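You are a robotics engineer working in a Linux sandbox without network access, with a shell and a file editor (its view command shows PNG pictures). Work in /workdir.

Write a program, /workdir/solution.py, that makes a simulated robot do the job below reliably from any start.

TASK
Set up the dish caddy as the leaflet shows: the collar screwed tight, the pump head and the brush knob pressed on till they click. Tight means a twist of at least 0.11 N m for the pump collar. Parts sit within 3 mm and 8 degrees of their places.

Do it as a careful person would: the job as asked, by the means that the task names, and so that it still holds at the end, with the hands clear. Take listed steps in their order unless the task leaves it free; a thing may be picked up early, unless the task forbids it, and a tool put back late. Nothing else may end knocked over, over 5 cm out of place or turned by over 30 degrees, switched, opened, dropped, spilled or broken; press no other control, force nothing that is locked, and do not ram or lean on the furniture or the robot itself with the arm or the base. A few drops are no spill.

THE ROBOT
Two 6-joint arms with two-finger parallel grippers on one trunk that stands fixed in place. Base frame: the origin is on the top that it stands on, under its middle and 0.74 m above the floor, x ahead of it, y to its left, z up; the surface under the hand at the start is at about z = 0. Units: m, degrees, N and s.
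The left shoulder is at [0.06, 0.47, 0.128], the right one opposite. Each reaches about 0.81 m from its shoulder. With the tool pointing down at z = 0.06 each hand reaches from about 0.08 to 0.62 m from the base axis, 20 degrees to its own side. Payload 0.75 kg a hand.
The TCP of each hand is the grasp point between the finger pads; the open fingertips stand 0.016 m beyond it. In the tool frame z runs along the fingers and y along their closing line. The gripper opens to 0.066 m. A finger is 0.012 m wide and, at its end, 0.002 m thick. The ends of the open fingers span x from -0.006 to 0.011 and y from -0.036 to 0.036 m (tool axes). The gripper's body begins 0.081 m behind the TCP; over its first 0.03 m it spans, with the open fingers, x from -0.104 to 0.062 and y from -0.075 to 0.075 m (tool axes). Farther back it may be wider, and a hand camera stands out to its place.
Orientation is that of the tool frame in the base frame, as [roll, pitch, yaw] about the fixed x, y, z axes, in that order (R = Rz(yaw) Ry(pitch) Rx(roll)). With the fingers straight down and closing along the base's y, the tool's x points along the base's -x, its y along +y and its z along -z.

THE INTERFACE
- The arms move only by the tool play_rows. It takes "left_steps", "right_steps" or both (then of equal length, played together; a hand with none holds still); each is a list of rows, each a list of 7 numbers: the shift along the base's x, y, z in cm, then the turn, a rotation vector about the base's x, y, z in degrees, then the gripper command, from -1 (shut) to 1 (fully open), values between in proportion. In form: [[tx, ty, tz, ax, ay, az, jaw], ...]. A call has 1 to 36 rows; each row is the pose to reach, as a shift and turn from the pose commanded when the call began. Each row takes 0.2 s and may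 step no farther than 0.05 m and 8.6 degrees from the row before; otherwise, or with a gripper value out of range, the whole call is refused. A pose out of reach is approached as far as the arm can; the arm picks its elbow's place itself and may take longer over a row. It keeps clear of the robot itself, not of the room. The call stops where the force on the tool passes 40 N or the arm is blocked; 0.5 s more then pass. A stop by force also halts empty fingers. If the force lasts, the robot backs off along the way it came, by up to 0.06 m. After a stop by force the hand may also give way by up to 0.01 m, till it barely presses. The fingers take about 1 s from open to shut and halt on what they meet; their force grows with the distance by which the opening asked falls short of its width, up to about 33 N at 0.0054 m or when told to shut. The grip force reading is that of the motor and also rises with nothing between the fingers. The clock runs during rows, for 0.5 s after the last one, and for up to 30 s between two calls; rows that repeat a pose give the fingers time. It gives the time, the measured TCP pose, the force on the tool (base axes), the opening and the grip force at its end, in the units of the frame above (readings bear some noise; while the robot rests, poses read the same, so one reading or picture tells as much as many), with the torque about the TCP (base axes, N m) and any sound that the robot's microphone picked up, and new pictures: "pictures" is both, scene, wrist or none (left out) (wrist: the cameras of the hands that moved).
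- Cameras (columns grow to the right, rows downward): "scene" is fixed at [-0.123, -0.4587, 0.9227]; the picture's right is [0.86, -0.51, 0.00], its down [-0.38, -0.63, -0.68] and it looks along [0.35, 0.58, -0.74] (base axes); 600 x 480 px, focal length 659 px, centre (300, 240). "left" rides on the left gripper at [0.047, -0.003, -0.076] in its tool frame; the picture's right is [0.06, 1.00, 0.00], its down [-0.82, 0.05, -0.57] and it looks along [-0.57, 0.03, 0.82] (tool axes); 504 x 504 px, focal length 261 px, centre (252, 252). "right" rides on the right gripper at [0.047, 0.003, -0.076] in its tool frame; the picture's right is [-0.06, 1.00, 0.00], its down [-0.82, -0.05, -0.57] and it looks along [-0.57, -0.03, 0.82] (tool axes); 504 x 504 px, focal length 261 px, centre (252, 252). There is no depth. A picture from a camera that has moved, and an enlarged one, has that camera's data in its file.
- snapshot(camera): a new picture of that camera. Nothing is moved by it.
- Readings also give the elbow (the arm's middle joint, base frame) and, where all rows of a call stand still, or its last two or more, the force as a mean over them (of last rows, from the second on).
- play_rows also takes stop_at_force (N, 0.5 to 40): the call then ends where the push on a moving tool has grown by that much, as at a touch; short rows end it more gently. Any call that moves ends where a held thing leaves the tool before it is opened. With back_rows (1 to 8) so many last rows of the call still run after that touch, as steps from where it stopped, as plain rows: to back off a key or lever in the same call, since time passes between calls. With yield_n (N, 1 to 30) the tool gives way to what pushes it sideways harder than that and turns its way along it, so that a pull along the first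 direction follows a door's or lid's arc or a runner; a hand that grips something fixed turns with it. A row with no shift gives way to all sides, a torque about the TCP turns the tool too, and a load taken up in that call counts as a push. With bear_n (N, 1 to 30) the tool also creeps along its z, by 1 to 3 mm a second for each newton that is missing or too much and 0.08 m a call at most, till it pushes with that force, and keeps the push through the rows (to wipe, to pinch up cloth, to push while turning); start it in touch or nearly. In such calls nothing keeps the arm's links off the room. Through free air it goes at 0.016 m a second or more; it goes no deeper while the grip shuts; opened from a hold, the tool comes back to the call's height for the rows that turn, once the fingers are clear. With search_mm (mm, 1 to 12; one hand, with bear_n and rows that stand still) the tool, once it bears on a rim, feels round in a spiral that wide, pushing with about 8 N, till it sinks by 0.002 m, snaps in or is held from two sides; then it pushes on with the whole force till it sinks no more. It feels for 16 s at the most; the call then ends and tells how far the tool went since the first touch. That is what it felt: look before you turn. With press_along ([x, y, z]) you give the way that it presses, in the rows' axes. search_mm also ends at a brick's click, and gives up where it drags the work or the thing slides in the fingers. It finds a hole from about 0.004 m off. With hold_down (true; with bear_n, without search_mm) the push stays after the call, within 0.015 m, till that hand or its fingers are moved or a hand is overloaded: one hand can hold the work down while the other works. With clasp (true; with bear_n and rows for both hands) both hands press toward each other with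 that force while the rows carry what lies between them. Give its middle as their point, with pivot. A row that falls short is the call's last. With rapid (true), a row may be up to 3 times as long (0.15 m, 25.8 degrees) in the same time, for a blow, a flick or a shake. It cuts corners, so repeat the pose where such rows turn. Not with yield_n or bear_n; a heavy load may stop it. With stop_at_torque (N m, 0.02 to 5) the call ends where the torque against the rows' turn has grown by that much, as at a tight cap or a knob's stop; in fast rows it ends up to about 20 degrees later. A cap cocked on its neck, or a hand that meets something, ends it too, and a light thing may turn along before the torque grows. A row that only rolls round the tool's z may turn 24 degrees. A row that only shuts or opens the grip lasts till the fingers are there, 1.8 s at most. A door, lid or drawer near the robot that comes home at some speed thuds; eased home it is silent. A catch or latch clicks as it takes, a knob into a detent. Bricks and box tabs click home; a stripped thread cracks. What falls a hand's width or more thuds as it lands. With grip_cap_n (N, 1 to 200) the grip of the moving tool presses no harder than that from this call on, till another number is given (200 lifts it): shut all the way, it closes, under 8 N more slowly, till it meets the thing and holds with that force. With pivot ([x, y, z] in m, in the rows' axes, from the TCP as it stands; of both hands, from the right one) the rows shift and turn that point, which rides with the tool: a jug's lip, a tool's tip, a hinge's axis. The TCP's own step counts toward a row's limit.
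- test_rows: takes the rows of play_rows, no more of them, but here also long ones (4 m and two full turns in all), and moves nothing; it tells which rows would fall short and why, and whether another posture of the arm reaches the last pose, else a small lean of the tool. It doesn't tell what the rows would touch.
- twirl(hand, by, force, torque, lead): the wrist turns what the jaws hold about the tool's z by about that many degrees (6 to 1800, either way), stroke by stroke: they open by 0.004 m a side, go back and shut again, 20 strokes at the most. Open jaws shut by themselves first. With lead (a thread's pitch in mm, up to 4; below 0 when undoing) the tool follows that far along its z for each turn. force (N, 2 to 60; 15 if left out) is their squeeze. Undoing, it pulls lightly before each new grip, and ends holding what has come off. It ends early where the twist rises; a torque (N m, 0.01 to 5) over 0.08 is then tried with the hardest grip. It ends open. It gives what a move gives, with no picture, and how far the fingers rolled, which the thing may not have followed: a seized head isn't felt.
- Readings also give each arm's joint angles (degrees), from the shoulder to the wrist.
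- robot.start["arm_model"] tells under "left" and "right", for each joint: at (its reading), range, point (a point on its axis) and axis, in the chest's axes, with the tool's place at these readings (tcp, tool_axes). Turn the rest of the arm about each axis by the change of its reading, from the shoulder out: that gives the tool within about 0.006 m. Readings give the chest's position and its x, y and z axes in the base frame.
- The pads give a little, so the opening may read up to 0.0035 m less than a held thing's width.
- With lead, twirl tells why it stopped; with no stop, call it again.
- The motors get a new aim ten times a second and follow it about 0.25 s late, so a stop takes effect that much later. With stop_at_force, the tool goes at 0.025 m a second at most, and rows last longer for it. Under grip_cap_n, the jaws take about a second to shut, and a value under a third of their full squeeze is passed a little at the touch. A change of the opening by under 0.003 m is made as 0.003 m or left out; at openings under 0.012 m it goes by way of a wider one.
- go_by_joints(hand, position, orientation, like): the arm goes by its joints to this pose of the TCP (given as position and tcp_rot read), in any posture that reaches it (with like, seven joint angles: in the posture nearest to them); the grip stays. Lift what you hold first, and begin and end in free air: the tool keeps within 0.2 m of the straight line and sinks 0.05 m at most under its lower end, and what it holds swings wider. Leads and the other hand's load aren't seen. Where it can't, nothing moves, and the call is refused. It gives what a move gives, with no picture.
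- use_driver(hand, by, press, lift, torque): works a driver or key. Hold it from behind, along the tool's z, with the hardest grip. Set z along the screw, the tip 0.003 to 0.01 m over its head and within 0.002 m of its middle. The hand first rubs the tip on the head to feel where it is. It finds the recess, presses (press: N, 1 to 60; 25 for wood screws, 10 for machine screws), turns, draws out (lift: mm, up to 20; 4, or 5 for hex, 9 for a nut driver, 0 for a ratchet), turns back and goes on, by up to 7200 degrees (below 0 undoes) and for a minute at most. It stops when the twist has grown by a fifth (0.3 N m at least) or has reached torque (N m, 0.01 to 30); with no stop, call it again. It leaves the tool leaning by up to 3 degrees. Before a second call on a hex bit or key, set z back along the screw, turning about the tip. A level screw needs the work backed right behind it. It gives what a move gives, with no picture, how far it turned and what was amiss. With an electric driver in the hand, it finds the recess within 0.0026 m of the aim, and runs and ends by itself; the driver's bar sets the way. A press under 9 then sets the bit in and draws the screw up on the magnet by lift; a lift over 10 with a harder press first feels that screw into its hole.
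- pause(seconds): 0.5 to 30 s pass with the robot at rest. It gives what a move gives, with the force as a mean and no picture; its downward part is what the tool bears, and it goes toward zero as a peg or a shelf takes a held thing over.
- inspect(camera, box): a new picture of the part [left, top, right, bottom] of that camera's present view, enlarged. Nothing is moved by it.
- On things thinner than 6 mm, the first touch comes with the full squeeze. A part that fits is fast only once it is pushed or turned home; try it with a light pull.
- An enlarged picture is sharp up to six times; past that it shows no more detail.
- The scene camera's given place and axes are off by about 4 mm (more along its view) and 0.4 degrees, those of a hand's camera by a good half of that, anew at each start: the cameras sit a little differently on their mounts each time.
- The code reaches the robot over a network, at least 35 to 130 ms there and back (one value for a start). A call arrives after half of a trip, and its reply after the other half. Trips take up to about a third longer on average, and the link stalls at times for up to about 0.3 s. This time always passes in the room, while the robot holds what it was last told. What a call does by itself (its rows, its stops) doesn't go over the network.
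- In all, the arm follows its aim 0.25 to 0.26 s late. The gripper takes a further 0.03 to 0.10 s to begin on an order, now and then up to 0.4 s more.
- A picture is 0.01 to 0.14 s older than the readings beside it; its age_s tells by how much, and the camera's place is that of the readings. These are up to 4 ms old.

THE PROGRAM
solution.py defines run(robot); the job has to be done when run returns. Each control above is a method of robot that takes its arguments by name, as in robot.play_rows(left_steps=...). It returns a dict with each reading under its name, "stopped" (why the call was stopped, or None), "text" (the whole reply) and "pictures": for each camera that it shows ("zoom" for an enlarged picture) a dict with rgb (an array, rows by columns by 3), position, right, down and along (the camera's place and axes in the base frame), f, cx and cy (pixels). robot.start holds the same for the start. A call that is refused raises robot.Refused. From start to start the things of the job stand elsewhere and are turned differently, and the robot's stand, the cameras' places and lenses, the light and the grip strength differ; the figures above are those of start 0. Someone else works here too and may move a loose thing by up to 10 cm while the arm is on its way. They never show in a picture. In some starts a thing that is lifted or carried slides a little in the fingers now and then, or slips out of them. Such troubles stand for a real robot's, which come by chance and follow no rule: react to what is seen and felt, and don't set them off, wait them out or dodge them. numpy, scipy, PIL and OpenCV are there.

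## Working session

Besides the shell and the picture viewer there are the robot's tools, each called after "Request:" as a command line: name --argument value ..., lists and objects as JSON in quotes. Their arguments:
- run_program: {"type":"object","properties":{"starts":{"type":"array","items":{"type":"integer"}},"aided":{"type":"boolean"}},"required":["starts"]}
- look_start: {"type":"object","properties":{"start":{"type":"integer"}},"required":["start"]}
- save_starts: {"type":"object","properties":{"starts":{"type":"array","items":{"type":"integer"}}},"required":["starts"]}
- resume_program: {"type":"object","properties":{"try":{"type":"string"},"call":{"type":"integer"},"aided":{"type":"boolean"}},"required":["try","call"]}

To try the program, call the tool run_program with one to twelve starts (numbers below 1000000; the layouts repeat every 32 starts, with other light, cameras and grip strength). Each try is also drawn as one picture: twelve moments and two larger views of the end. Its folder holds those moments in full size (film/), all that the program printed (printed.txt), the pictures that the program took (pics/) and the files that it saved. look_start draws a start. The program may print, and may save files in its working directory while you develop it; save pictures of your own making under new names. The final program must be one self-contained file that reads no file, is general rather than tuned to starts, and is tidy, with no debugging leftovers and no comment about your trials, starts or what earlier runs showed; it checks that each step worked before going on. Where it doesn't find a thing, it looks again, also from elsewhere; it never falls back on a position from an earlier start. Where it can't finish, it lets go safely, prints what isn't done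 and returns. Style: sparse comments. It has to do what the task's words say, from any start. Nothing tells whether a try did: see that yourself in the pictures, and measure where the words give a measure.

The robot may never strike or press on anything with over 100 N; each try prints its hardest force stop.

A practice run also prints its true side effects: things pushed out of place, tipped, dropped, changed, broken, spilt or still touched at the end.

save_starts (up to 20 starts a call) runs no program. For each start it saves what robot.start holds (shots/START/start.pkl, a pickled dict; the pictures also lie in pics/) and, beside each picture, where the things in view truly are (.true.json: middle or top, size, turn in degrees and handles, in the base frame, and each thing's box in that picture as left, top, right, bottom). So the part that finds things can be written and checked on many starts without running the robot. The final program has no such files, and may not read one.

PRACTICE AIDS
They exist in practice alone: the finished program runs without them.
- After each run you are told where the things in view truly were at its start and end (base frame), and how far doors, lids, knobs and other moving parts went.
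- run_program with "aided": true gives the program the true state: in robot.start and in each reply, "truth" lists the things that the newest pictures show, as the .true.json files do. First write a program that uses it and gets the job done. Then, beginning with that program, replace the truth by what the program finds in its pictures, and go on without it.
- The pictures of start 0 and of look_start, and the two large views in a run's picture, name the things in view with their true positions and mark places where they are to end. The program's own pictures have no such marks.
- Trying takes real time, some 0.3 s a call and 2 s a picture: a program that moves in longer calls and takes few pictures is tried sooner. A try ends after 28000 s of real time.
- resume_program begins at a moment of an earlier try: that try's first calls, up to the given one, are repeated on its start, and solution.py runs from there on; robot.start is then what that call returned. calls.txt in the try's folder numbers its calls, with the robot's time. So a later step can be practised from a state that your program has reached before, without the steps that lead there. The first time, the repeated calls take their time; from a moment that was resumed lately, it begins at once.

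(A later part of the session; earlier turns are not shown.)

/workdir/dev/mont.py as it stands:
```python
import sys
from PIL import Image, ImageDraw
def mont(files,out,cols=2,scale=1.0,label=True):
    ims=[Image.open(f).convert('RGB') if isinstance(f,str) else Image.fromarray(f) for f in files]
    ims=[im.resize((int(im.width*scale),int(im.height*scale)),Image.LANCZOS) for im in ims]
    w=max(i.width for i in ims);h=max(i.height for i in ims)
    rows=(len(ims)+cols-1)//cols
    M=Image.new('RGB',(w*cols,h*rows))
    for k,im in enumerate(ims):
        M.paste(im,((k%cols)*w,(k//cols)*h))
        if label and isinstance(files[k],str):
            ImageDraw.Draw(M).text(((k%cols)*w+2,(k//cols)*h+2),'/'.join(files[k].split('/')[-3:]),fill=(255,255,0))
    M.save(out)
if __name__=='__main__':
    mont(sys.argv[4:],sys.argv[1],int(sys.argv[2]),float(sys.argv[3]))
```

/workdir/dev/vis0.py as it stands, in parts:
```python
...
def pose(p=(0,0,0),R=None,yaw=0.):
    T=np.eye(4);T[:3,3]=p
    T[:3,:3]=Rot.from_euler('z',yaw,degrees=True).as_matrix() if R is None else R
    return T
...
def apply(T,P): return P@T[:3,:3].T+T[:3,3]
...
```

View /workdir/tmp/c.png

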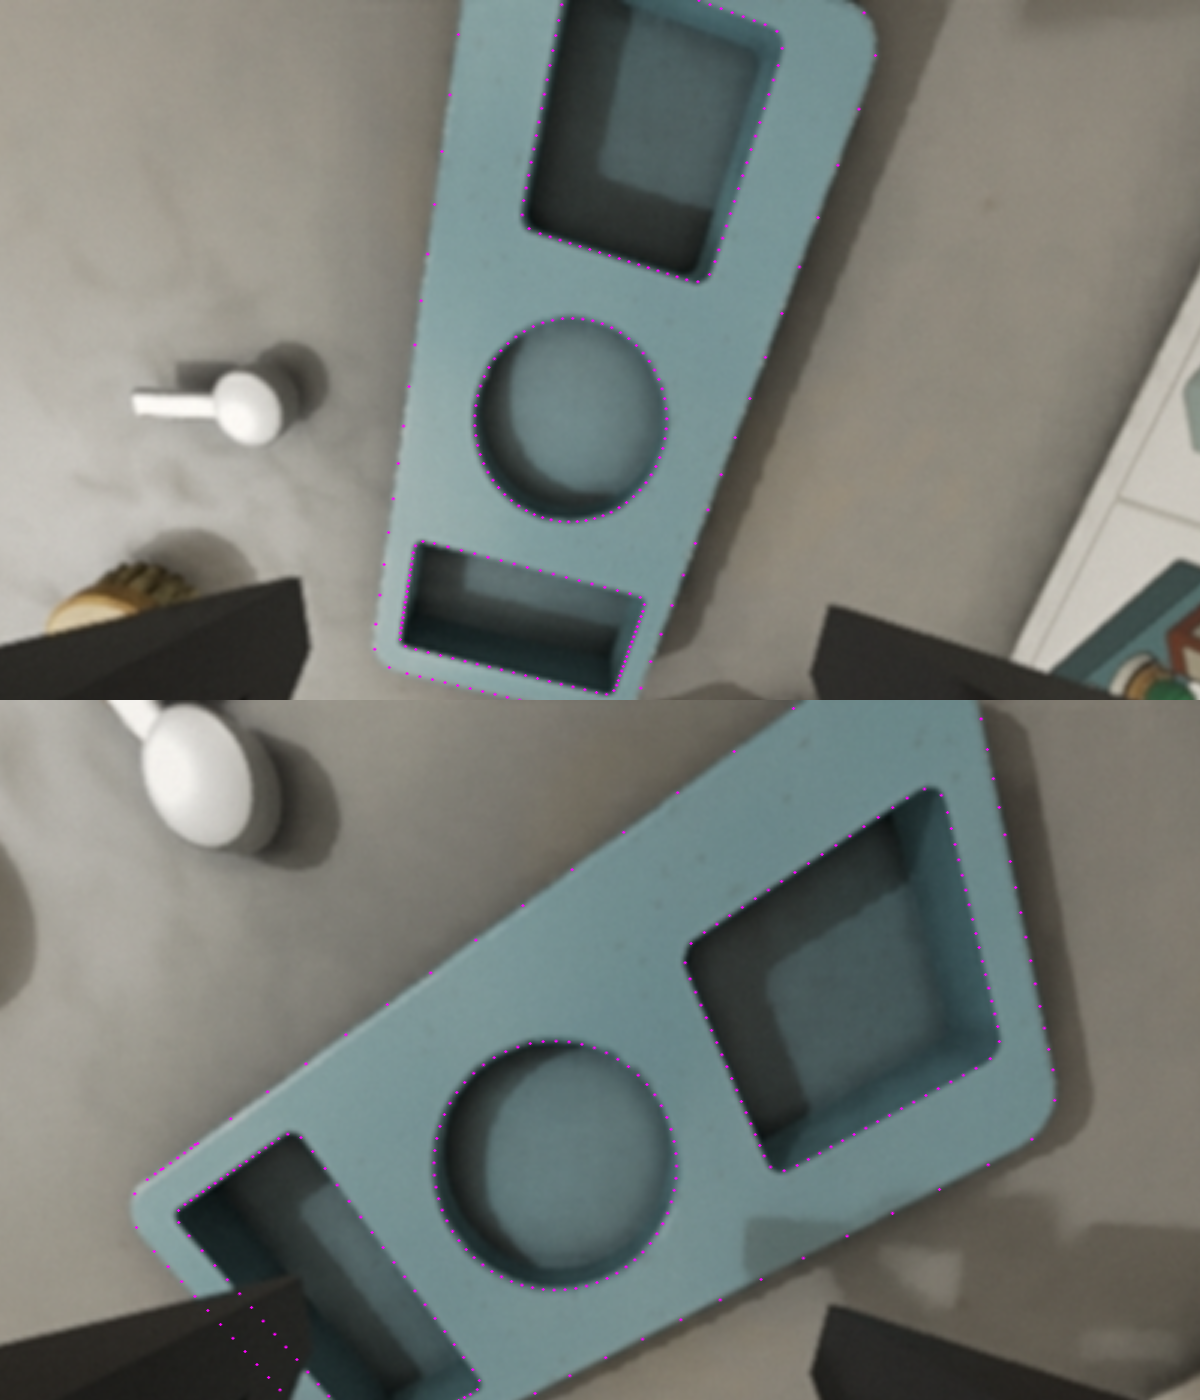

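```bash
cd /workdir/dev; cat > kin0.py <<'EOF'
from vis0 import *
class Kin:
    def __init__(s,st,hand='left'):
        m=st['arm_model'][hand];k=[i for i,a in enumerate(m['axis']) if any(a)]
        c=np.array(st['chest position'])
        s.k=k;s.q0=np.radians(m['at'])[k];s.pts=np.array(m['point'])[k]+c
        s.ax=np.array(m['axis'])[k];s.ax/=np.linalg.norm(s.ax,axis=1)[:,None]
        s.T0=pose(np.array(m['tcp'])+c,Rot.from_matrix(np.array(m['tool_axes']).T).as_matrix())
    def fk(s,q):
        T=np.eye(4);A=[];P=[]
        Rs=Rot.from_rotvec(s.ax*(q-s.q0)[:,None]).as_matrix()
        for R,a,p in zip(Rs,s.ax,s.pts):
            A.append(T[:3,:3]@a);P.append(apply(T,p));T=T@pose(p-R@p,R)
        T=T@s.T0;A=np.array(A)
        return T,np.vstack([np.cross(A,T[:3,3]-np.array(P)).T,A.T])
    def ik(s,T,q):
        q=q.copy()
        for i in range(30):
            F,J=s.fk(q);e=np.r_[T[:3,3]-F[:3,3],Rot.from_matrix(T[:3,:3]@F[:3,:3].T).as_rotvec()]
            d=np.linalg.solve(J.T@J+1e-6*np.eye(6),J.T@e);q+=d*min(1,.5/(np.abs(d).max()+1e-12))
            if np.abs(e).max()<1e-6:break
        return q
def read(r,h='left'): return pose(r[h+'_position'],Rot.from_euler('xyz',r[h+'_tcp_rot'],degrees=True).as_matrix())
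EOF
cat > t3.py <<'EOF'
from kin0 import *
import pickle
np.set_printoptions(precision=2,suppress=True,linewidth=220)
L=pickle.load(open('../runs/004_start0/log.pkl','rb'));K=Kin(L[0][1]);ql=K.q0
for e in L:
    if e[0]!='go':continue
    r=e[3];q=np.radians(r['left_joint angles'])[K.k];T=read(r);F,J=K.fk(q)
    qm=K.ik(T,q);qc=K.ik(pose(e[1],e[2]),q)
    print('mv',np.round(np.degrees(qm-ql)).astype(int),'lead',np.degrees(qc-qm),'tau',J.T@np.r_[r['left_mean force'],r['left_torque']],'ik',np.abs(np.degrees(qm-q)).max().round(2));ql=qm
EOF
python3 t3.py
```

```text
mv [ 34  21 -22   0   1 -11] lead [ 0.62  0.54 -0.97 -0.2   0.44  0.09] tau [-0.06  1.28  3.82  0.03  2.29  0.04] ik 0.07
mv [  0   0   9   0  -9 -45] lead [ 0.34 -0.02  0.6  -0.64 -0.63 -0.23] tau [-0.29 -1.69 -1.45 -0.06  0.14  0.01] ik 0.1
mv [  0   0   0   0   0 -45] lead [ 0.27 -0.09  0.28 -0.72 -0.78 -0.  ] tau [-0.07 -0.91 -0.24  0.04  0.32 -0.01] ik 0.09
mv [  0   1  -1   0   1 -45] lead [ 0.24 -0.67  0.87 -0.47 -1.74 -0.03] tau [-0.03  0.8   3.63 -0.11  1.99  0.03] ik 0.07
mv [ 0  0  0  0 -1 45] lead [ 0.26 -0.73  0.89 -0.72 -1.15  0.3 ] tau [ 0.16 -0.39  0.28  0.13  0.18 -0.06] ik 0.09
mv [ 0  0  1  0 -1 44] lead [ 0.3  -0.68  0.36 -0.79 -0.44  0.93] tau [ 0.17 -1.07 -2.5  -0.03 -1.05 -0.06] ik 0.05
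mv [ 0  0  1  0 -1 45] lead [ 0.18 -0.65 -0.31 -0.31  0.17  0.6 ] tau [-0.02 -0.61 -3.12 -0.06 -1.78 -0.03] ik 0.04
mv [ 0  0  0 -1  0 46] lead [-0.18 -0.64 -0.31  0.54  0.09 -0.1 ] tau [-0.03  0.79  0.3  -0.08 -0.36 -0.03] ik 0.09
mv [ 0  0  0  0  1 45] lead [-0.34 -0.6  -0.15  0.67 -0.47 -0.08] tau [-0.09  0.94  1.79 -0.12  0.56 -0.05] ik 0.07
mv [ 0  0 -1  0  1 45] lead [-0.41 -0.66  0.71  0.81 -1.34 -0.24] tau [-0.15  0.98  3.64  0.03  1.92 -0.03] ik 0.14
mv [  0   0   0   0  -1 -44] lead [-0.4  -0.62  0.44  0.87 -0.66 -0.85] tau [-0.06 -0.96 -2.18 -0.12 -0.84  0.05] ik 0.06
mv [  0   0   1   0  -1 -45] lead [-0.42 -0.63 -0.12  0.68  0.02 -0.66] tau [ 0.16 -0.74 -2.7   0.02 -1.35  0.04] ik 0.08
mv [  0   0   0   1   0 -46] lead [-0.03 -0.59 -0.31 -0.12  0.2  -0.12] tau [ 0.05 -0.3  -1.98  0.01 -1.17  0.03] ik 0.06
mv [  0   0  10   0 -11   0] lead [-0.01  0.9  -0.77 -0.19  0.27 -0.06] tau [ 0.09 -1.4  -1.2   0.02  0.15  0.01] ik 0.06
mv [ -5   6 -19   0  14  -5] lead [-0.09  0.76 -1.41 -0.11  0.74 -0.19] tau [0.18 0.87 3.64 0.06 2.2  0.04] ik 0.06
mv [ 10 -12  18   0  -5  10] lead [ 0.27 -1.   -0.49 -0.16  0.2   0.28] tau [-0.18 -0.07 -3.6  -0.07 -2.22 -0.03] ik 0.05
mv [ 7 -5  6  0 -1  7] lead [-0.05 -1.05  0.22 -0.16 -0.27 -0.03] tau [-0.17 -0.   -3.5  -0.01 -2.12 -0.02] ik 0.07
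mv [-17   3  -5   0   0 -17] lead [ 0.03  0.51 -0.75 -0.11  0.43  0.04] tau [ 0.14  0.91  3.63 -0.02  1.77 -0.01] ik 0.09
mv [ 10  14 -19   0   5  10] lead [-0.04  0.65 -1.3  -0.19  0.78 -0.04] tau [ 0.06  1.02  3.73 -0.    2.21 -0.07] ik 0.11
mv [ -4 -33  40   0  -6  -4] lead [ 0.28 -0.62 -0.02 -0.12  0.04  0.19] tau [ 0.03  0.02 -2.87  0.05 -1.7   0.03] ik 0.08
mv [  1 -14   1   0  12   1] lead [ 0.4  -0.43  0.11 -0.21  0.13  0.38] tau [-0.1   0.15 -1.79 -0.09 -1.56  0.01] ik 0.07
mv [ -1  42 -54   0  11  -1] lead [ 0.03  0.24 -0.44 -0.2   0.41 -0.13] tau [ 0.19  1.02  3.42  0.1   2.11 -0.  ] ik 0.07
mv [  0  -1  23   0 -20   0] lead [ 0.14 -1.48 -0.19 -0.14  0.18  0.05] tau [ 0.13 -0.04 -3.83  0.08 -2.58  0.03] ik 0.09
mv [  0   0  10   0 -11   0] lead [ 0.01  0.22 -0.5  -0.21  0.29  0.06] tau [-0.3  -0.98 -1.79 -0.2  -0.49 -0.05] ik 0.09
mv [ 0  0 -9  0 10  0] lead [ 0.06 -1.24 -1.26 -0.15  0.8   0.07] tau [ 0.12  2.06  1.02  0.04 -0.66  0.01] ik 0.07
mv [ 0  5 -9  0 12  0] lead [-0.08  0.73 -1.33 -0.09  0.9   0.01] tau [ 0.15  0.78  3.58  0.02  2.03 -0.02] ik 0.06
mv [  0 -12  17   0 -24   0] lead [ 0.01 -1.4  -0.02 -0.17 -0.18  0.15] tau [-0.29  0.08 -3.4  -0.04 -2.2   0.04] ik 0.06
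mv [ 5  5 -9 -9 13  5] lead [ 0.1   0.55 -0.86 -0.37  0.57  0.03] tau [-0.57  0.92  3.65  0.15  1.94 -0.01] ik 0.07
mv [ -9   0   0  19   0 -10] lead [-0.23  0.14 -0.27  0.1   0.1  -0.32] tau [ 0.43  0.32  2.06 -0.11  1.41 -0.01] ik 0.05
mv [ 4  0  0 -9  0  5] lead [ 0.24 -0.02 -0.59 -0.51  0.22  0.07] tau [-0.14  0.9   2.42 -0.03  1.22 -0.02] ik 0.07
mv [-54 -30  14   0  16  -9] lead [ 0.41 -0.75 -0.24 -0.08  0.07  0.29] tau [ 0.09  1.37  1.25  0.07 -0.63  0.04] ik 0.07
```

```bash
cd /workdir; cat > solution.py <<'EOF'
import numpy as np, pickle
from scipy.spatial.transform import Rotation as Rot
LOG=[]
def R_of(e): return Rot.from_euler('xyz',e,degrees=True)
def run(robot):
    st=robot.start
    p=np.array(st['left_position']);R=R_of(st['left_tcp_rot'])
    LOG.append(('start',st))
    def go(pt,yaw,pic=None,pitch=0,roll=0,tag='go',jaw=1,hold=0):
        nonlocal p,R
        Rt=Rot.from_euler('z',yaw,degrees=True)*Rot.from_euler('xy',[roll,pitch],degrees=True)*R_of([180,0,180])
        d=np.array(pt)-p; rv=(Rt*R.inv()).as_rotvec(degrees=True)
        n=int(max(1,np.ceil(np.linalg.norm(d)/0.03),np.ceil(np.linalg.norm(rv)/7)))
        rows=[list(d*100*k/n)+list(rv*k/n)+[jaw] for k in range(1,n+1)]
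        rows+= [rows[-1]]*hold
        r=robot.play_rows(left_steps=rows,**({'pictures':pic} if pic else {}))
        p=np.array(pt,float);R=Rt
        LOG.append((tag,p.copy(),R.as_matrix(),r))
        return r
    c=np.array([0.4,0.47,0.2])
    go(c,0)
    for i in range(3): LOG.append(('pause',p.copy(),R.as_matrix(),robot.pause(seconds=2)))
    for ax in (2,0,1):
        for s in [2,4,6,8,10,12,14,12,10,8,6,4,2,0,-2,-4,-6,-8,-10,-8,-6,-4,-2,0]:
            go(c+np.eye(3)[ax]*s*1e-3,0,tag=f's{ax}')
        for i in range(2): LOG.append(('pause',p.copy(),R.as_matrix(),robot.pause(seconds=2)))
    for k in range(6):
        for i in range(1): go(c+[0,0,.0005*k],0,tag='tiny')
    for j in [1,.75,.5,.25,0,-.25,-.5,-.75,-1,-.5,0,.5,1]:
        go([.3,.3,.3],-45,pic='wrist',jaw=j,tag='jaw',hold=3)
    pickle.dump(LOG,open('log.pkl','wb'))
EOF
cat > dev/t4.py <<'EOF'
from kin0 import *
import pickle,sys
np.set_printoptions(precision=2,suppress=True,linewidth=220)
L=pickle.load(open(sys.argv[1],'rb'));K=Kin(L[0][1])
for e in L[1:]:
    r=e[3];q=np.radians(r['left_joint angles'])[K.k];T=read(r);F,J=K.fk(q)
    qm=K.ik(T,q);qc=K.ik(pose(e[1],e[2]),q)
    if e[0]=='jaw': print(r['left_gripper_width'],r['left_grasp_force'],end=' | ');continue
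    print(e[0],np.round((e[1]-[.4,.47,.2])*1e3,1),np.round((T[:3,3]-[.4,.47,.2])*1e3,1),np.degrees(qc-qm)[[0,1,2,4]],np.round(r['left_force']))
EOF
```

```text
(no output)
```

Request:
run_program --starts '[5]'

```text
start 5: the program ran to its end; ended at 106 s after 101 calls; force stops 0; side effects: none; picture: runs/005_start5/film.png
truly, at the start (base frame, m): stoneware caddy middle [0.275, 0.252, 0.017], turned -89.0 degrees; amber soap bottle middle [0.195, 0.083, 0.052], turned -136.0 degrees; soap pump middle [0.331, 0.405, 0.068], turned -124.0 degrees; drip cup middle [0.154, 0.28, 0.013], turned -129.0 degrees; pot brush middle [0.288, -0.066, 0.023], turned 90.0 degrees; sponge basket middle [0.407, 0.125, 0.023], turned -164.0 degrees; dry orange sponge middle [0.305, 0.094, 0.036], turned 68.0 degrees; pump collar middle [0.415, 0.253, 0.008], turned 44.0 degrees; pump head middle [0.188, -0.001, 0.009], turned -118.0 degrees; brush knob middle [0.096, 0.174, 0.014], turned 21.0 degrees; burr ring middle [0.355, -0.365, 0.012], turned -90.0 degrees; wooden pump holder middle [0.331, 0.405, 0.023], turned -124.0 degrees; shaft bridge middle [0.275, -0.37, 0.008], turned -90.0 degrees; mill case middle [0.315, -0.24, 0.037], turned -90.0 degrees; coffee mill leaflet middle [0.564, -0.24, 0.133], turned -90.0 degrees; dish caddy leaflet middle [0.564, 0.21, 0.133], turned -90.0 degrees
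truly, at the end (base frame, m): stoneware caddy middle [0.275, 0.252, 0.017], turned -89.0 degrees; amber soap bottle middle [0.195, 0.083, 0.052], turned -136.0 degrees; soap pump middle [0.331, 0.405, 0.068], turned -124.0 degrees; drip cup middle [0.154, 0.28, 0.013], turned -129.0 degrees; pot brush middle [0.288, -0.066, 0.023], turned 90.0 degrees; sponge basket middle [0.407, 0.125, 0.023], turned -164.0 degrees; dry orange sponge middle [0.305, 0.094, 0.036], turned 68.0 degrees; pump collar middle [0.415, 0.253, 0.008], turned 44.0 degrees; pump head middle [0.188, -0.001, 0.009], turned -118.0 degrees; brush knob middle [0.096, 0.174, 0.014], turned 21.0 degrees; burr ring middle [0.355, -0.365, 0.012], turned -90.0 degrees; shaft bridge middle [0.275, -0.37, 0.008], turned -90.0 degrees; mill case middle [0.315, -0.24, 0.037], turned -90.0 degrees; wooden pump holder middle [0.331, 0.405, 0.023], turned -124.0 degrees; coffee mill leaflet middle [0.564, -0.24, 0.133], turned -90.0 degrees; dish caddy leaflet middle [0.564, 0.21, 0.133], turned -90.0 degrees
```

```bash
cd /workdir/dev; d=$(ls -d ../runs/*start5 | tail -1); echo $d; python3 t4.py $d/log.pkl
```

```text
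../runs/005_start5
go [0. 0. 0.] [-1.7 -1.3  6.1] [-0.22  0.82  0.25 -0.46] [ 1. -1.  5.]
pause [0. 0. 0.] [-2.  -0.4  4. ] [-0.07  0.77 -0.11 -0.16] [-1. -1.  4.]
pause [0. 0. 0.] [-2.2 -0.3  3.5] [-0.05  0.74 -0.16 -0.17] [-2. -1.  4.]
pause [0. 0. 0.] [-2.1 -0.3  3. ] [-0.05  0.71 -0.23 -0.08] [-1. -1.  3.]
s2 [0. 0. 2.] [-2.2 -0.2  3. ] [-0.03  0.62 -0.52  0.19] [-7. -1. -3.]
s2 [0. 0. 4.] [-2.9 -0.1  3.9] [-0.02  0.6  -0.7   0.2 ] [-9. -0. -6.]
s2 [0. 0. 6.] [-2.2 -0.5  6.1] [-0.09  0.54 -0.6   0.25] [-9.  0. -6.]
s2 [0. 0. 8.] [-2.2 -0.2  8.1] [-0.03  0.54 -0.6   0.25] [-9. -0. -6.]
s2 [ 0.  0. 10.] [-2.3 -0.3 10.2] [-0.05  0.5  -0.53  0.13] [-9. -0. -6.]
s2 [ 0.  0. 12.] [-2.   0.  11.5] [-0.    0.5  -0.66  0.36] [-9. -1. -6.]
s2 [ 0.  0. 14.] [-2.1  0.  12.9] [-0.    0.45 -0.72  0.37] [-9.  0. -5.]
s2 [ 0.  0. 12.] [-2.  0. 13.] [-0.    0.45 -0.32 -0.03] [-4. -0. -0.]
s2 [ 0.  0. 10.] [-1.6  0.  13. ] [-0.    0.47  0.04 -0.31] [ 1. -2.  4.]
s2 [0. 0. 8.] [-0.8  0.  12. ] [-0.    0.46  0.24 -0.3 ] [1. 0. 5.]
s2 [0. 0. 6.] [-1.4 -0.2  9.2] [-0.03  0.5   0.04 -0.25] [ 2. -1.  5.]
s2 [0. 0. 4.] [-1.   0.   7.9] [-0.    0.51  0.17 -0.28] [ 2. -0.  5.]
s2 [0. 0. 2.] [-1.   0.1  6.6] [ 0.02  0.59  0.21 -0.3 ] [ 1. -1.  5.]
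s2 [0. 0. 0.] [-1.3 -0.1  4.1] [-0.02  0.64  0.06 -0.2 ] [2. 0. 6.]
s2 [ 0.  0. -2.] [-1.   0.   2.4] [-0.    0.6   0.17 -0.26] [ 0. -0.  6.]
s2 [ 0.  0. -4.] [-0.8  0.1  1.4] [ 0.02  0.58  0.37 -0.46] [1. 0. 6.]
s2 [ 0.  0. -6.] [-1.8  0.1 -1.8] [ 0.02  0.69  0.03 -0.31] [ 3. -0.  4.]
s2 [ 0.  0. -8.] [-1.2  0.1 -3.2] [ 0.02  0.72  0.1  -0.22] [ 1. -1.  5.]
s2 [  0.   0. -10.] [-1.2  0.1 -5.1] [ 0.07  0.73  0.11 -0.24] [0. 0. 4.]
s2 [ 0.  0. -8.] [-1.2  0.  -5.3] [ 0.06  0.68 -0.25  0.17] [-4.  0. -1.]
s2 [ 0.  0. -6.] [-2.  -0.1 -5.3] [ 0.04  0.58 -0.53  0.25] [-8.  0. -4.]
s2 [ 0.  0. -4.] [-2.5  0.  -4.6] [ 0.06  0.52 -0.7   0.29] [-9. -0. -5.]
s2 [ 0.  0. -2.] [-2.5  0.1 -2.8] [ 0.08  0.51 -0.74  0.32] [-9. -0. -6.]
s2 [0. 0. 0.] [-2.2 -0.1 -0.7] [ 0.04  0.4  -0.58  0.19] [-9.  0. -4.]
pause [0. 0. 0.] [-2.   0.3  0.1] [ 0.11  0.44 -0.48  0.14] [-7. -0. -4.]
pause [0. 0. 0.] [-1.7  0.3  0.5] [ 0.11  0.39 -0.35  0.06] [-6.  0. -4.]
s0 [2. 0. 0.] [-0.9  0.   0.4] [ 0.06  0.61 -0.62  0.11] [-10.  -1.  -4.]
s0 [4. 0. 0.] [0.7 0.  0.2] [ 0.06  0.68 -0.75  0.16] [-11.  -0.  -4.]
s0 [6. 0. 0.] [2.7 0.2 0.6] [ 0.09  0.76 -0.76  0.2 ] [-10.  -1.  -4.]
s0 [8. 0. 0.] [4.9 0.1 1.4] [ 0.07  0.8  -0.66  0.16] [-11.   0.  -6.]
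s0 [10.  0.  0.] [6.5 0.3 1.3] [ 0.11  0.87 -0.77  0.2 ] [-11.   0.  -5.]
s0 [12.  0.  0.] [9.  0.2 0.6] [ 0.09  0.7  -0.71  0.21] [-10.   0.  -5.]
s0 [14.  0.  0.] [10.7  0.   0.8] [ 0.06  0.76 -0.75  0.18] [-11.  -0.  -5.]
s0 [12.  0.  0.] [10.8  0.   0.9] [ 0.06  0.44 -0.34  0.2 ] [-4.  0. -1.]
s0 [10.  0.  0.] [10.5  0.   0.5] [0.06 0.05 0.04 0.11] [ 4. -0.  4.]
s0 [8. 0. 0.] [ 9.4  0.2 -1. ] [ 0.09 -0.35  0.21  0.03] [ 7. -0.  2.]
s0 [6. 0. 0.] [ 7.4  0.2 -3.7] [ 0.09 -0.73  0.13 -0.01] [10.  0.  4.]
s0 [4. 0. 0.] [ 5.6  0.  -5.7] [ 0.06 -1.07  0.14 -0.07] [13. -0.  2.]
s0 [2. 0. 0.] [ 3.5  0.2 -5.7] [ 0.09 -1.11  0.18 -0.17] [12. -0.  3.]
s0 [0. 0. 0.] [ 1.   0.2 -6.5] [ 0.1  -1.1   0.01 -0.11] [13.  0.  4.]
s0 [-2.  0.  0.] [-0.8  0.1 -5.7] [ 0.08 -1.06  0.11 -0.15] [12.  0.  3.]
s0 [-4.  0.  0.] [-3.1  0.2 -5.5] [ 0.1  -1.    0.07 -0.17] [12.  0.  3.]
s0 [-6.  0.  0.] [-5.5  0.1 -5.6] [ 0.08 -0.99  0.03 -0.24] [12. -0.  3.]
s0 [-8.  0.  0.] [-6.9  0.2 -5.3] [ 0.1  -1.03  0.13 -0.2 ] [12. -0.  4.]
s0 [-10.   0.   0.] [-8.7  0.1 -4.7] [ 0.08 -1.06  0.27 -0.31] [13.  0.  3.]
s0 [-8.  0.  0.] [-8.9  0.1 -4.6] [ 0.08 -0.65 -0.17 -0.28] [ 6. -0.  1.]
s0 [-6.  0.  0.] [-8.8  0.2 -4.5] [ 0.1  -0.22 -0.62 -0.16] [-2. -1. -5.]
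s0 [-4.  0.  0.] [-6.9  0.3 -2.2] [ 0.11  0.11 -0.54 -0.16] [-6.  0. -5.]
s0 [-2.  0.  0.] [-5.4  0.3 -0.4] [ 0.11  0.5  -0.64 -0.06] [-8. -1. -4.]
s0 [0. 0. 0.] [-4.2  0.2  1.1] [ 0.09  0.8  -0.7  -0.1 ] [-10.  -0.  -4.]
pause [0. 0. 0.] [-3.5  0.5  1.2] [ 0.14  0.74 -0.61 -0.03] [-9.  0. -4.]
pause [0. 0. 0.] [-3.1  0.5  1.4] [ 0.14  0.73 -0.56  0.03] [-7. -0. -2.]
s1 [0. 2. 0.] [-3.   1.7  1.5] [ 0.01  0.72 -0.53  0.01] [-8. -1. -3.]
s1 [0. 4. 0.] [-2.8  2.9  1.6] [-0.12  0.68 -0.47 -0.02] [-6. -2. -1.]
s1 [0. 6. 0.] [-2.6  4.8  1.6] [-0.14  0.65 -0.43 -0.02] [-6. -1. -1.]
s1 [0. 8. 0.] [-2.9  6.4  1.5] [-0.2   0.7  -0.51  0.  ] [-6. -1. -1.]
s1 [ 0. 10.  0.] [-2.8  8.6  1.7] [-0.16  0.69 -0.46 -0.04] [-4. -1.  2.]
s1 [ 0. 12.  0.] [-2.6 11.5  1.5] [-0.01  0.64 -0.44 -0.  ] [-6. -1. -1.]
s1 [ 0. 14.  0.] [-2.9 14.   1.7] [ 0.08  0.7  -0.47 -0.04] [-6. -0. -1.]
s1 [ 0. 12.  0.] [-2.8 13.9  1.7] [ 0.4   0.67 -0.43 -0.04] [-9.  1. -5.]
s1 [ 0. 10.  0.] [-2.4 12.   1.8] [ 0.41  0.6  -0.33 -0.07] [-5.  1. -1.]
s1 [0. 8. 0.] [-2.3 10.1  1.6] [ 0.43  0.58 -0.35 -0.03] [-2. -0.  0.]
s1 [0. 6. 0.] [-2.2  8.   1.8] [ 0.41  0.57 -0.3  -0.07] [-4.  1.  0.]
s1 [0. 4. 0.] [-2.5  5.9  1.7] [ 0.39  0.62 -0.38 -0.04] [-4.  1.  1.]
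s1 [0. 2. 0.] [-2.   3.2  1.7] [ 0.27  0.53 -0.28 -0.06] [-3.  1.  0.]
s1 [0. 0. 0.] [-2.2  1.5  1.4] [ 0.31  0.57 -0.37  0.01] [-4.  1.  0.]
s1 [ 0. -2.  0.] [-2.1 -0.4  1.7] [ 0.33  0.56 -0.3  -0.05] [-6.  1. -2.]
s1 [ 0. -4.  0.] [-2.1 -2.6  1.5] [ 0.29  0.55 -0.34 -0.01] [-5.  0. -3.]
s1 [ 0. -6.  0.] [-2.  -4.7  1.8] [ 0.27  0.54 -0.27 -0.07] [-4.  1.  0.]
s1 [ 0. -8.  0.] [-1.9 -6.8  1.6] [ 0.25  0.52 -0.28 -0.03] [-3.  1.  0.]
s1 [  0. -10.   0.] [-2.  -8.8  1.6] [ 0.25  0.54 -0.31 -0.03] [-3.  1.  0.]
s1 [ 0. -8.  0.] [-1.9 -8.6  1.6] [-0.05  0.51 -0.28 -0.03] [-5. -1.  0.]
s1 [ 0. -6.  0.] [-1.9 -7.1  1.6] [-0.14  0.51 -0.27 -0.04] [-3. -1. -0.]
s1 [ 0. -4.  0.] [-1.7 -5.2  1.5] [-0.15  0.47 -0.25 -0.02] [-3. -0.  1.]
s1 [ 0. -2.  0.] [-1.7 -3.1  1.5] [-0.13  0.47 -0.25 -0.02] [-6. -1. -2.]
s1 [0. 0. 0.] [-1.8 -0.9  1.3] [-0.09  0.49 -0.31  0.02] [ 0. -0.  3.]
pause [0. 0. 0.] [-1.8 -0.6  1.1] [-0.04  0.49 -0.34  0.06] [-1. -0.  2.]
pause [0. 0. 0.] [-1.8 -0.5  0.9] [-0.03  0.48 -0.38  0.09] [-1. -0.  1.]
tiny [0. 0. 0.] [-1.8 -0.4  0.9] [-0.01  0.42 -0.3  -0.02] [-1. -1.  0.]
tiny [0.  0.  0.5] [-1.8 -0.4  0.9] [-0.01  0.41 -0.39  0.08] [-3. -0. -2.]
tiny [0. 0. 1.] [-1.7 -0.4  0.9] [-0.01  0.38 -0.45  0.17] [-6. -0. -4.]
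tiny [0.  0.  1.5] [-1.7 -0.4  1. ] [-0.01  0.37 -0.52  0.25] [-6. -1. -2.]
tiny [0. 0. 2.] [-2.3  0.   1.4] [ 0.06  0.42 -0.59  0.17] [-8. -0. -6.]
tiny [0.  0.  2.5] [-2.1  0.   1.6] [ 0.06  0.38 -0.6   0.22] [-8. -0. -5.]
0.066 0.1 | 0.058 0.0 | 0.05 0.0 | 0.041 0.0 | 0.033 0.0 | 0.025 0.1 | 0.017 0.1 | 0.008 0.0 | 0.0 26.0 | 0.016 0.1 | 0.033 0.0 | 0.049 0.0 | 0.066 0.0 | 
```

```bash
cd /workdir/dev
python3 - <<'EOF'
import pickle,numpy as np,cv2
from mont import mont
L=pickle.load(open('../runs/005_start5/log.pkl','rb'))
J=[e[3]['pictures']['left']['rgb'] for e in L if e[0]=='jaw']
g=lambda a:(255*(a/255.)**.55).astype(np.uint8)
S=np.array([pickle.load(open(f'../shots/{s}/start.pkl','rb'))['pictures']['left']['rgb'] for s in range(32)])
mont([g(J[0]),g(J[4]),g(J[8]),g(S.mean(0))],'../tmp/c.png',2,1.5)
EOF
```

```text
(no output)
```

View /workdir/tmp/c.png

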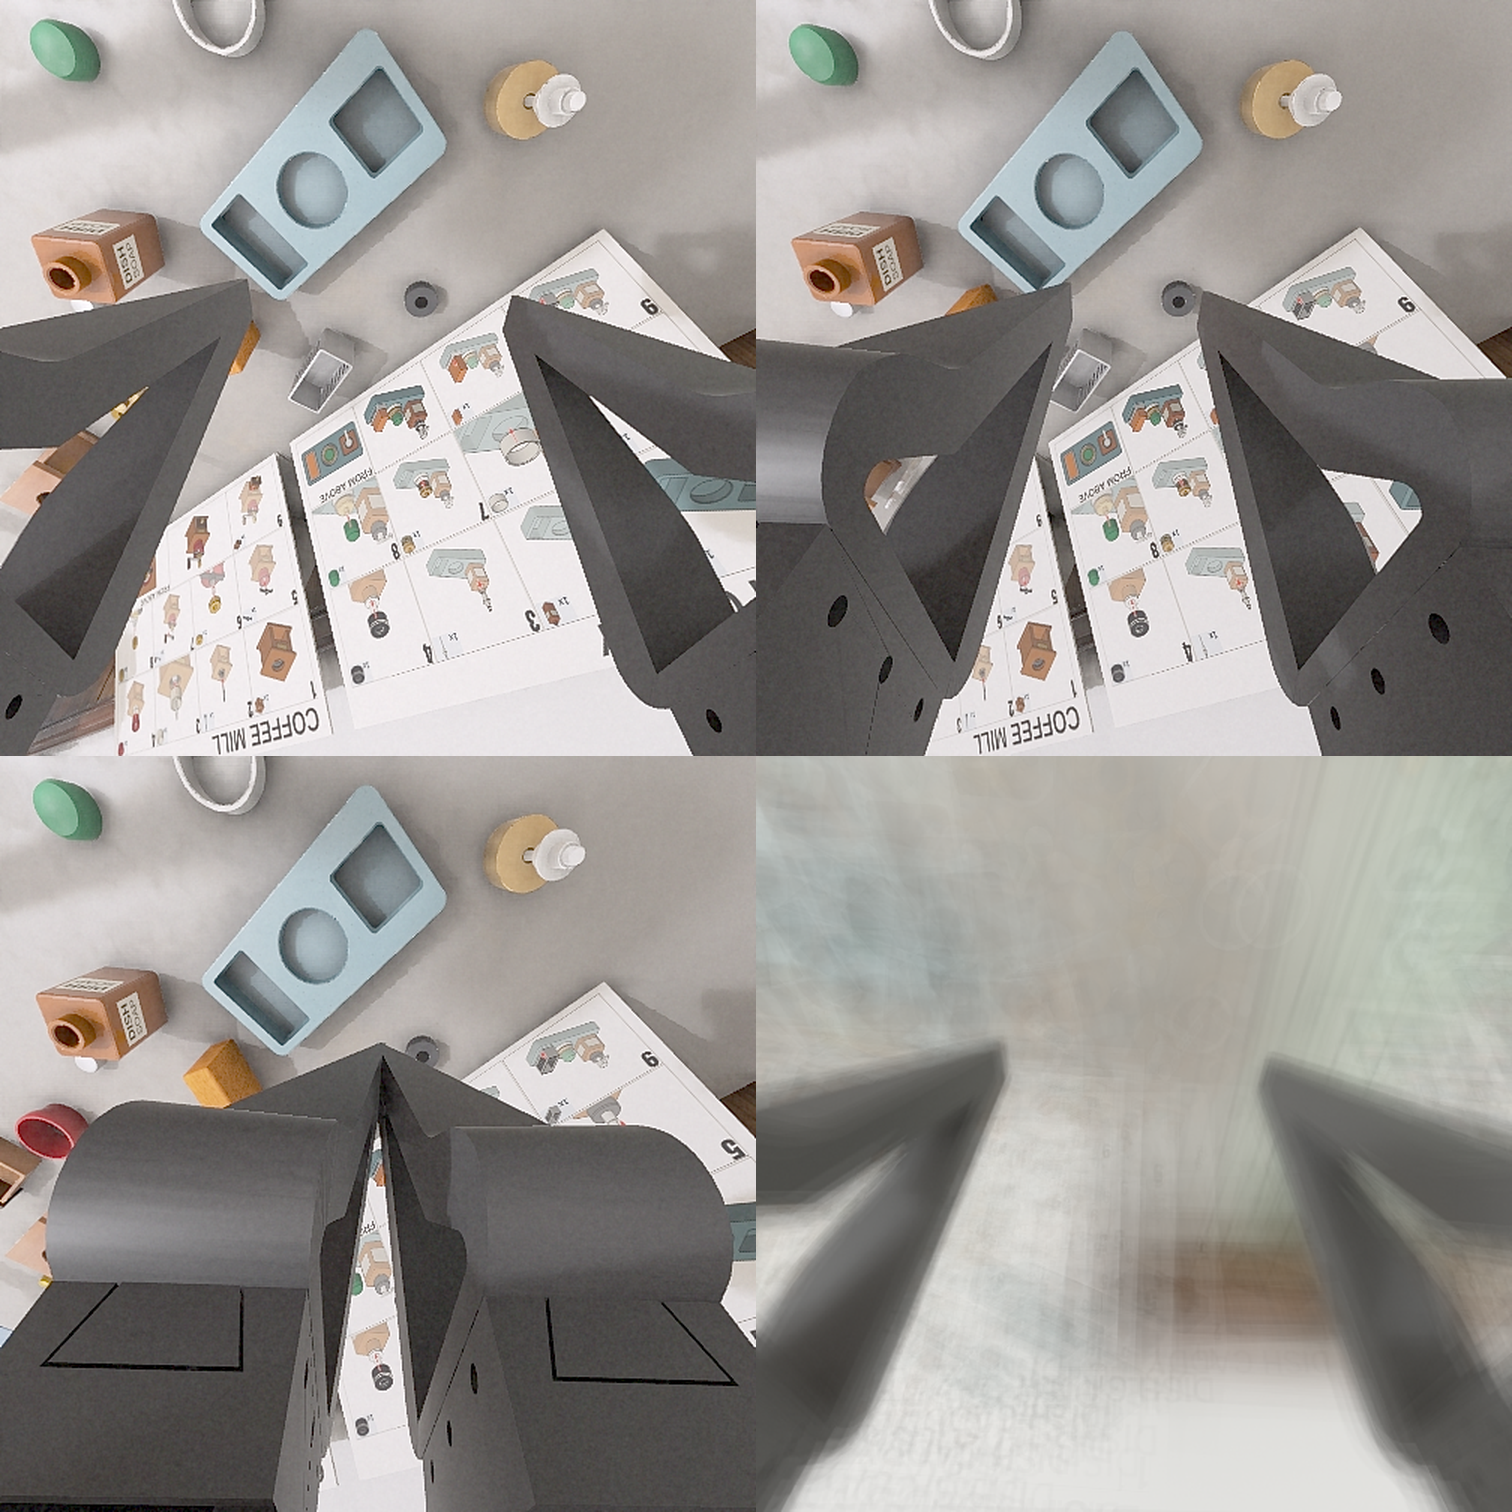

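```bash
cd /workdir; cat > dev/head0.py <<'EOF'
import numpy as np, pickle
from scipy.spatial.transform import Rotation as Rot
EOF
(cat dev/head0.py; sed -n '/^def pose/,/^def untwist/p' dev/vis0.py; sed 1d dev/kin0.py; cat <<'EOF'
LOG=[]
def tool(p,yaw,lean=0):
    return pose(p,(Rot.from_euler('z',yaw,degrees=True)*Rot.from_euler('y',-lean,degrees=True)*Rot.from_euler('xyz',[180,0,180],degrees=True)).as_matrix())
def run(robot):
    st=robot.start;LOG.append(('start',st))
    S={h:dict(K=Kin(st,h),T=read(st,h)) for h in('left','right')}
    for s in S.values(): s['q']=s['K'].ik(s['T'],s['K'].q0)
    def go(h,p,roll,lean=0,tag='go',jaw=1,pic='wrist'):
        s=S[h];K=s['K'];sg=1 if h=='left' else -1
        az=np.degrees(np.arctan2(p[1]-.47*sg,p[0]-.06))
        q=K.ik(tool(p,az,lean),np.radians([-az*sg,0,90,0,90,0]));q[5]+=np.radians(roll)*sg
        if np.linalg.norm(K.fk(q)[0][:3,3]-p)>.002: print('unreachable',p);return
        n=max(3,int(np.degrees(np.abs(q-s['q']).max())/4)+1)
        Ts=[K.fk(s['q']+(q-s['q'])*k/n)[0] for k in range(1,n+1)];Ts+=Ts[-1:]*2
        while Ts:
            part,Ts=Ts[:24],Ts[24:]
            rows=[list((T[:3,3]-s['T'][:3,3])*100)+list(Rot.from_matrix(T[:3,:3]@s['T'][:3,:3].T).as_rotvec(degrees=True))+[jaw] for T in part]
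            r=robot.play_rows(**{h+'_steps':rows},**({'pictures':pic} if pic and not Ts else {}));s['T']=part[-1]
            if r['stopped']: print(r['stopped'],p)
        s['q']=q;LOG.append((tag,h,s['T'],r));return r
    def zoom(cam,box,tag):
        r=robot.inspect(camera=cam,box=[int(a) for a in box]);LOG.append((tag,cam,None,r))
    go('right',[.36,-.47,.3],0,pic=None)
    for j in(1,0,-.6): go('left',[.3,.3,.3],0,jaw=j,tag='jaw')
    for az,r_,ln in[(0,.33,-10),(-35,.25,-10),(-35,.42,0),(-60,.42,0),(-85,.33,0)]:
        a=np.radians(az);go('left',[.06+r_*np.cos(a),.47+r_*np.sin(a),.3],0,ln,'survey')
    tr={t['name']:t for t in st['truth']}
    rng=np.random.default_rng(int(st['left_position'][0]*1e4))
    for n in ['stoneware caddy','amber soap bottle','soap pump','drip cup','pot brush','sponge basket','dry orange sponge','pump collar','pump head','brush knob']:
        if n not in tr: continue
        t=tr[n];c=np.array(t['centre'][:2]);d=c-[.06,.47];r_=np.linalg.norm(d)
        lean=0 if r_<.53 else 30
        for roll in ([0,rng.choice([-1,1])*rng.uniform(40,150)] if .22<r_<.53 and np.hypot(*c)>.2 else [0]):
            r=go('left',[*([.06,.47]+d*min(1,.64/r_)),.17],roll,lean,'hover')
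        if r is not None: zoom('left',[152,10,352,210],'zoom')
    for j in(1,0,-.6): go('right',[.3,-.2,.3],0,jaw=j,tag='jaw')
    for p,ln in[([.3,-.05,.22],0),([.35,0,.2],30)]: go('right',p,0,ln,'hover')
    go('right',[.36,-.47,.3],0,pic=None)
    if abs(st['left_position'][0]-.3506)<.001:
        cam=st['pictures']['scene']
        for roll,lean in [(0,0),(-80,0),(100,0),(10,0),(0,80)]:
            p=np.array([.33,.15,.17]) ;go('left',p,roll+(0 if roll!=10 else 160),lean,'body',pic=None)
            v=p+[0,0,.07]-cam['position'];u=300+cam['f']*(v@cam['right'])/(v@cam['along']);w=240+cam['f']*(v@cam['down'])/(v@cam['along'])
            zoom('scene',[u-110,max(0,w-88),u+110,w+88],'bodyzoom')
    pickle.dump(LOG,open('log.pkl','wb'))
EOF
) > solution.py
```

```text
(no output)
```

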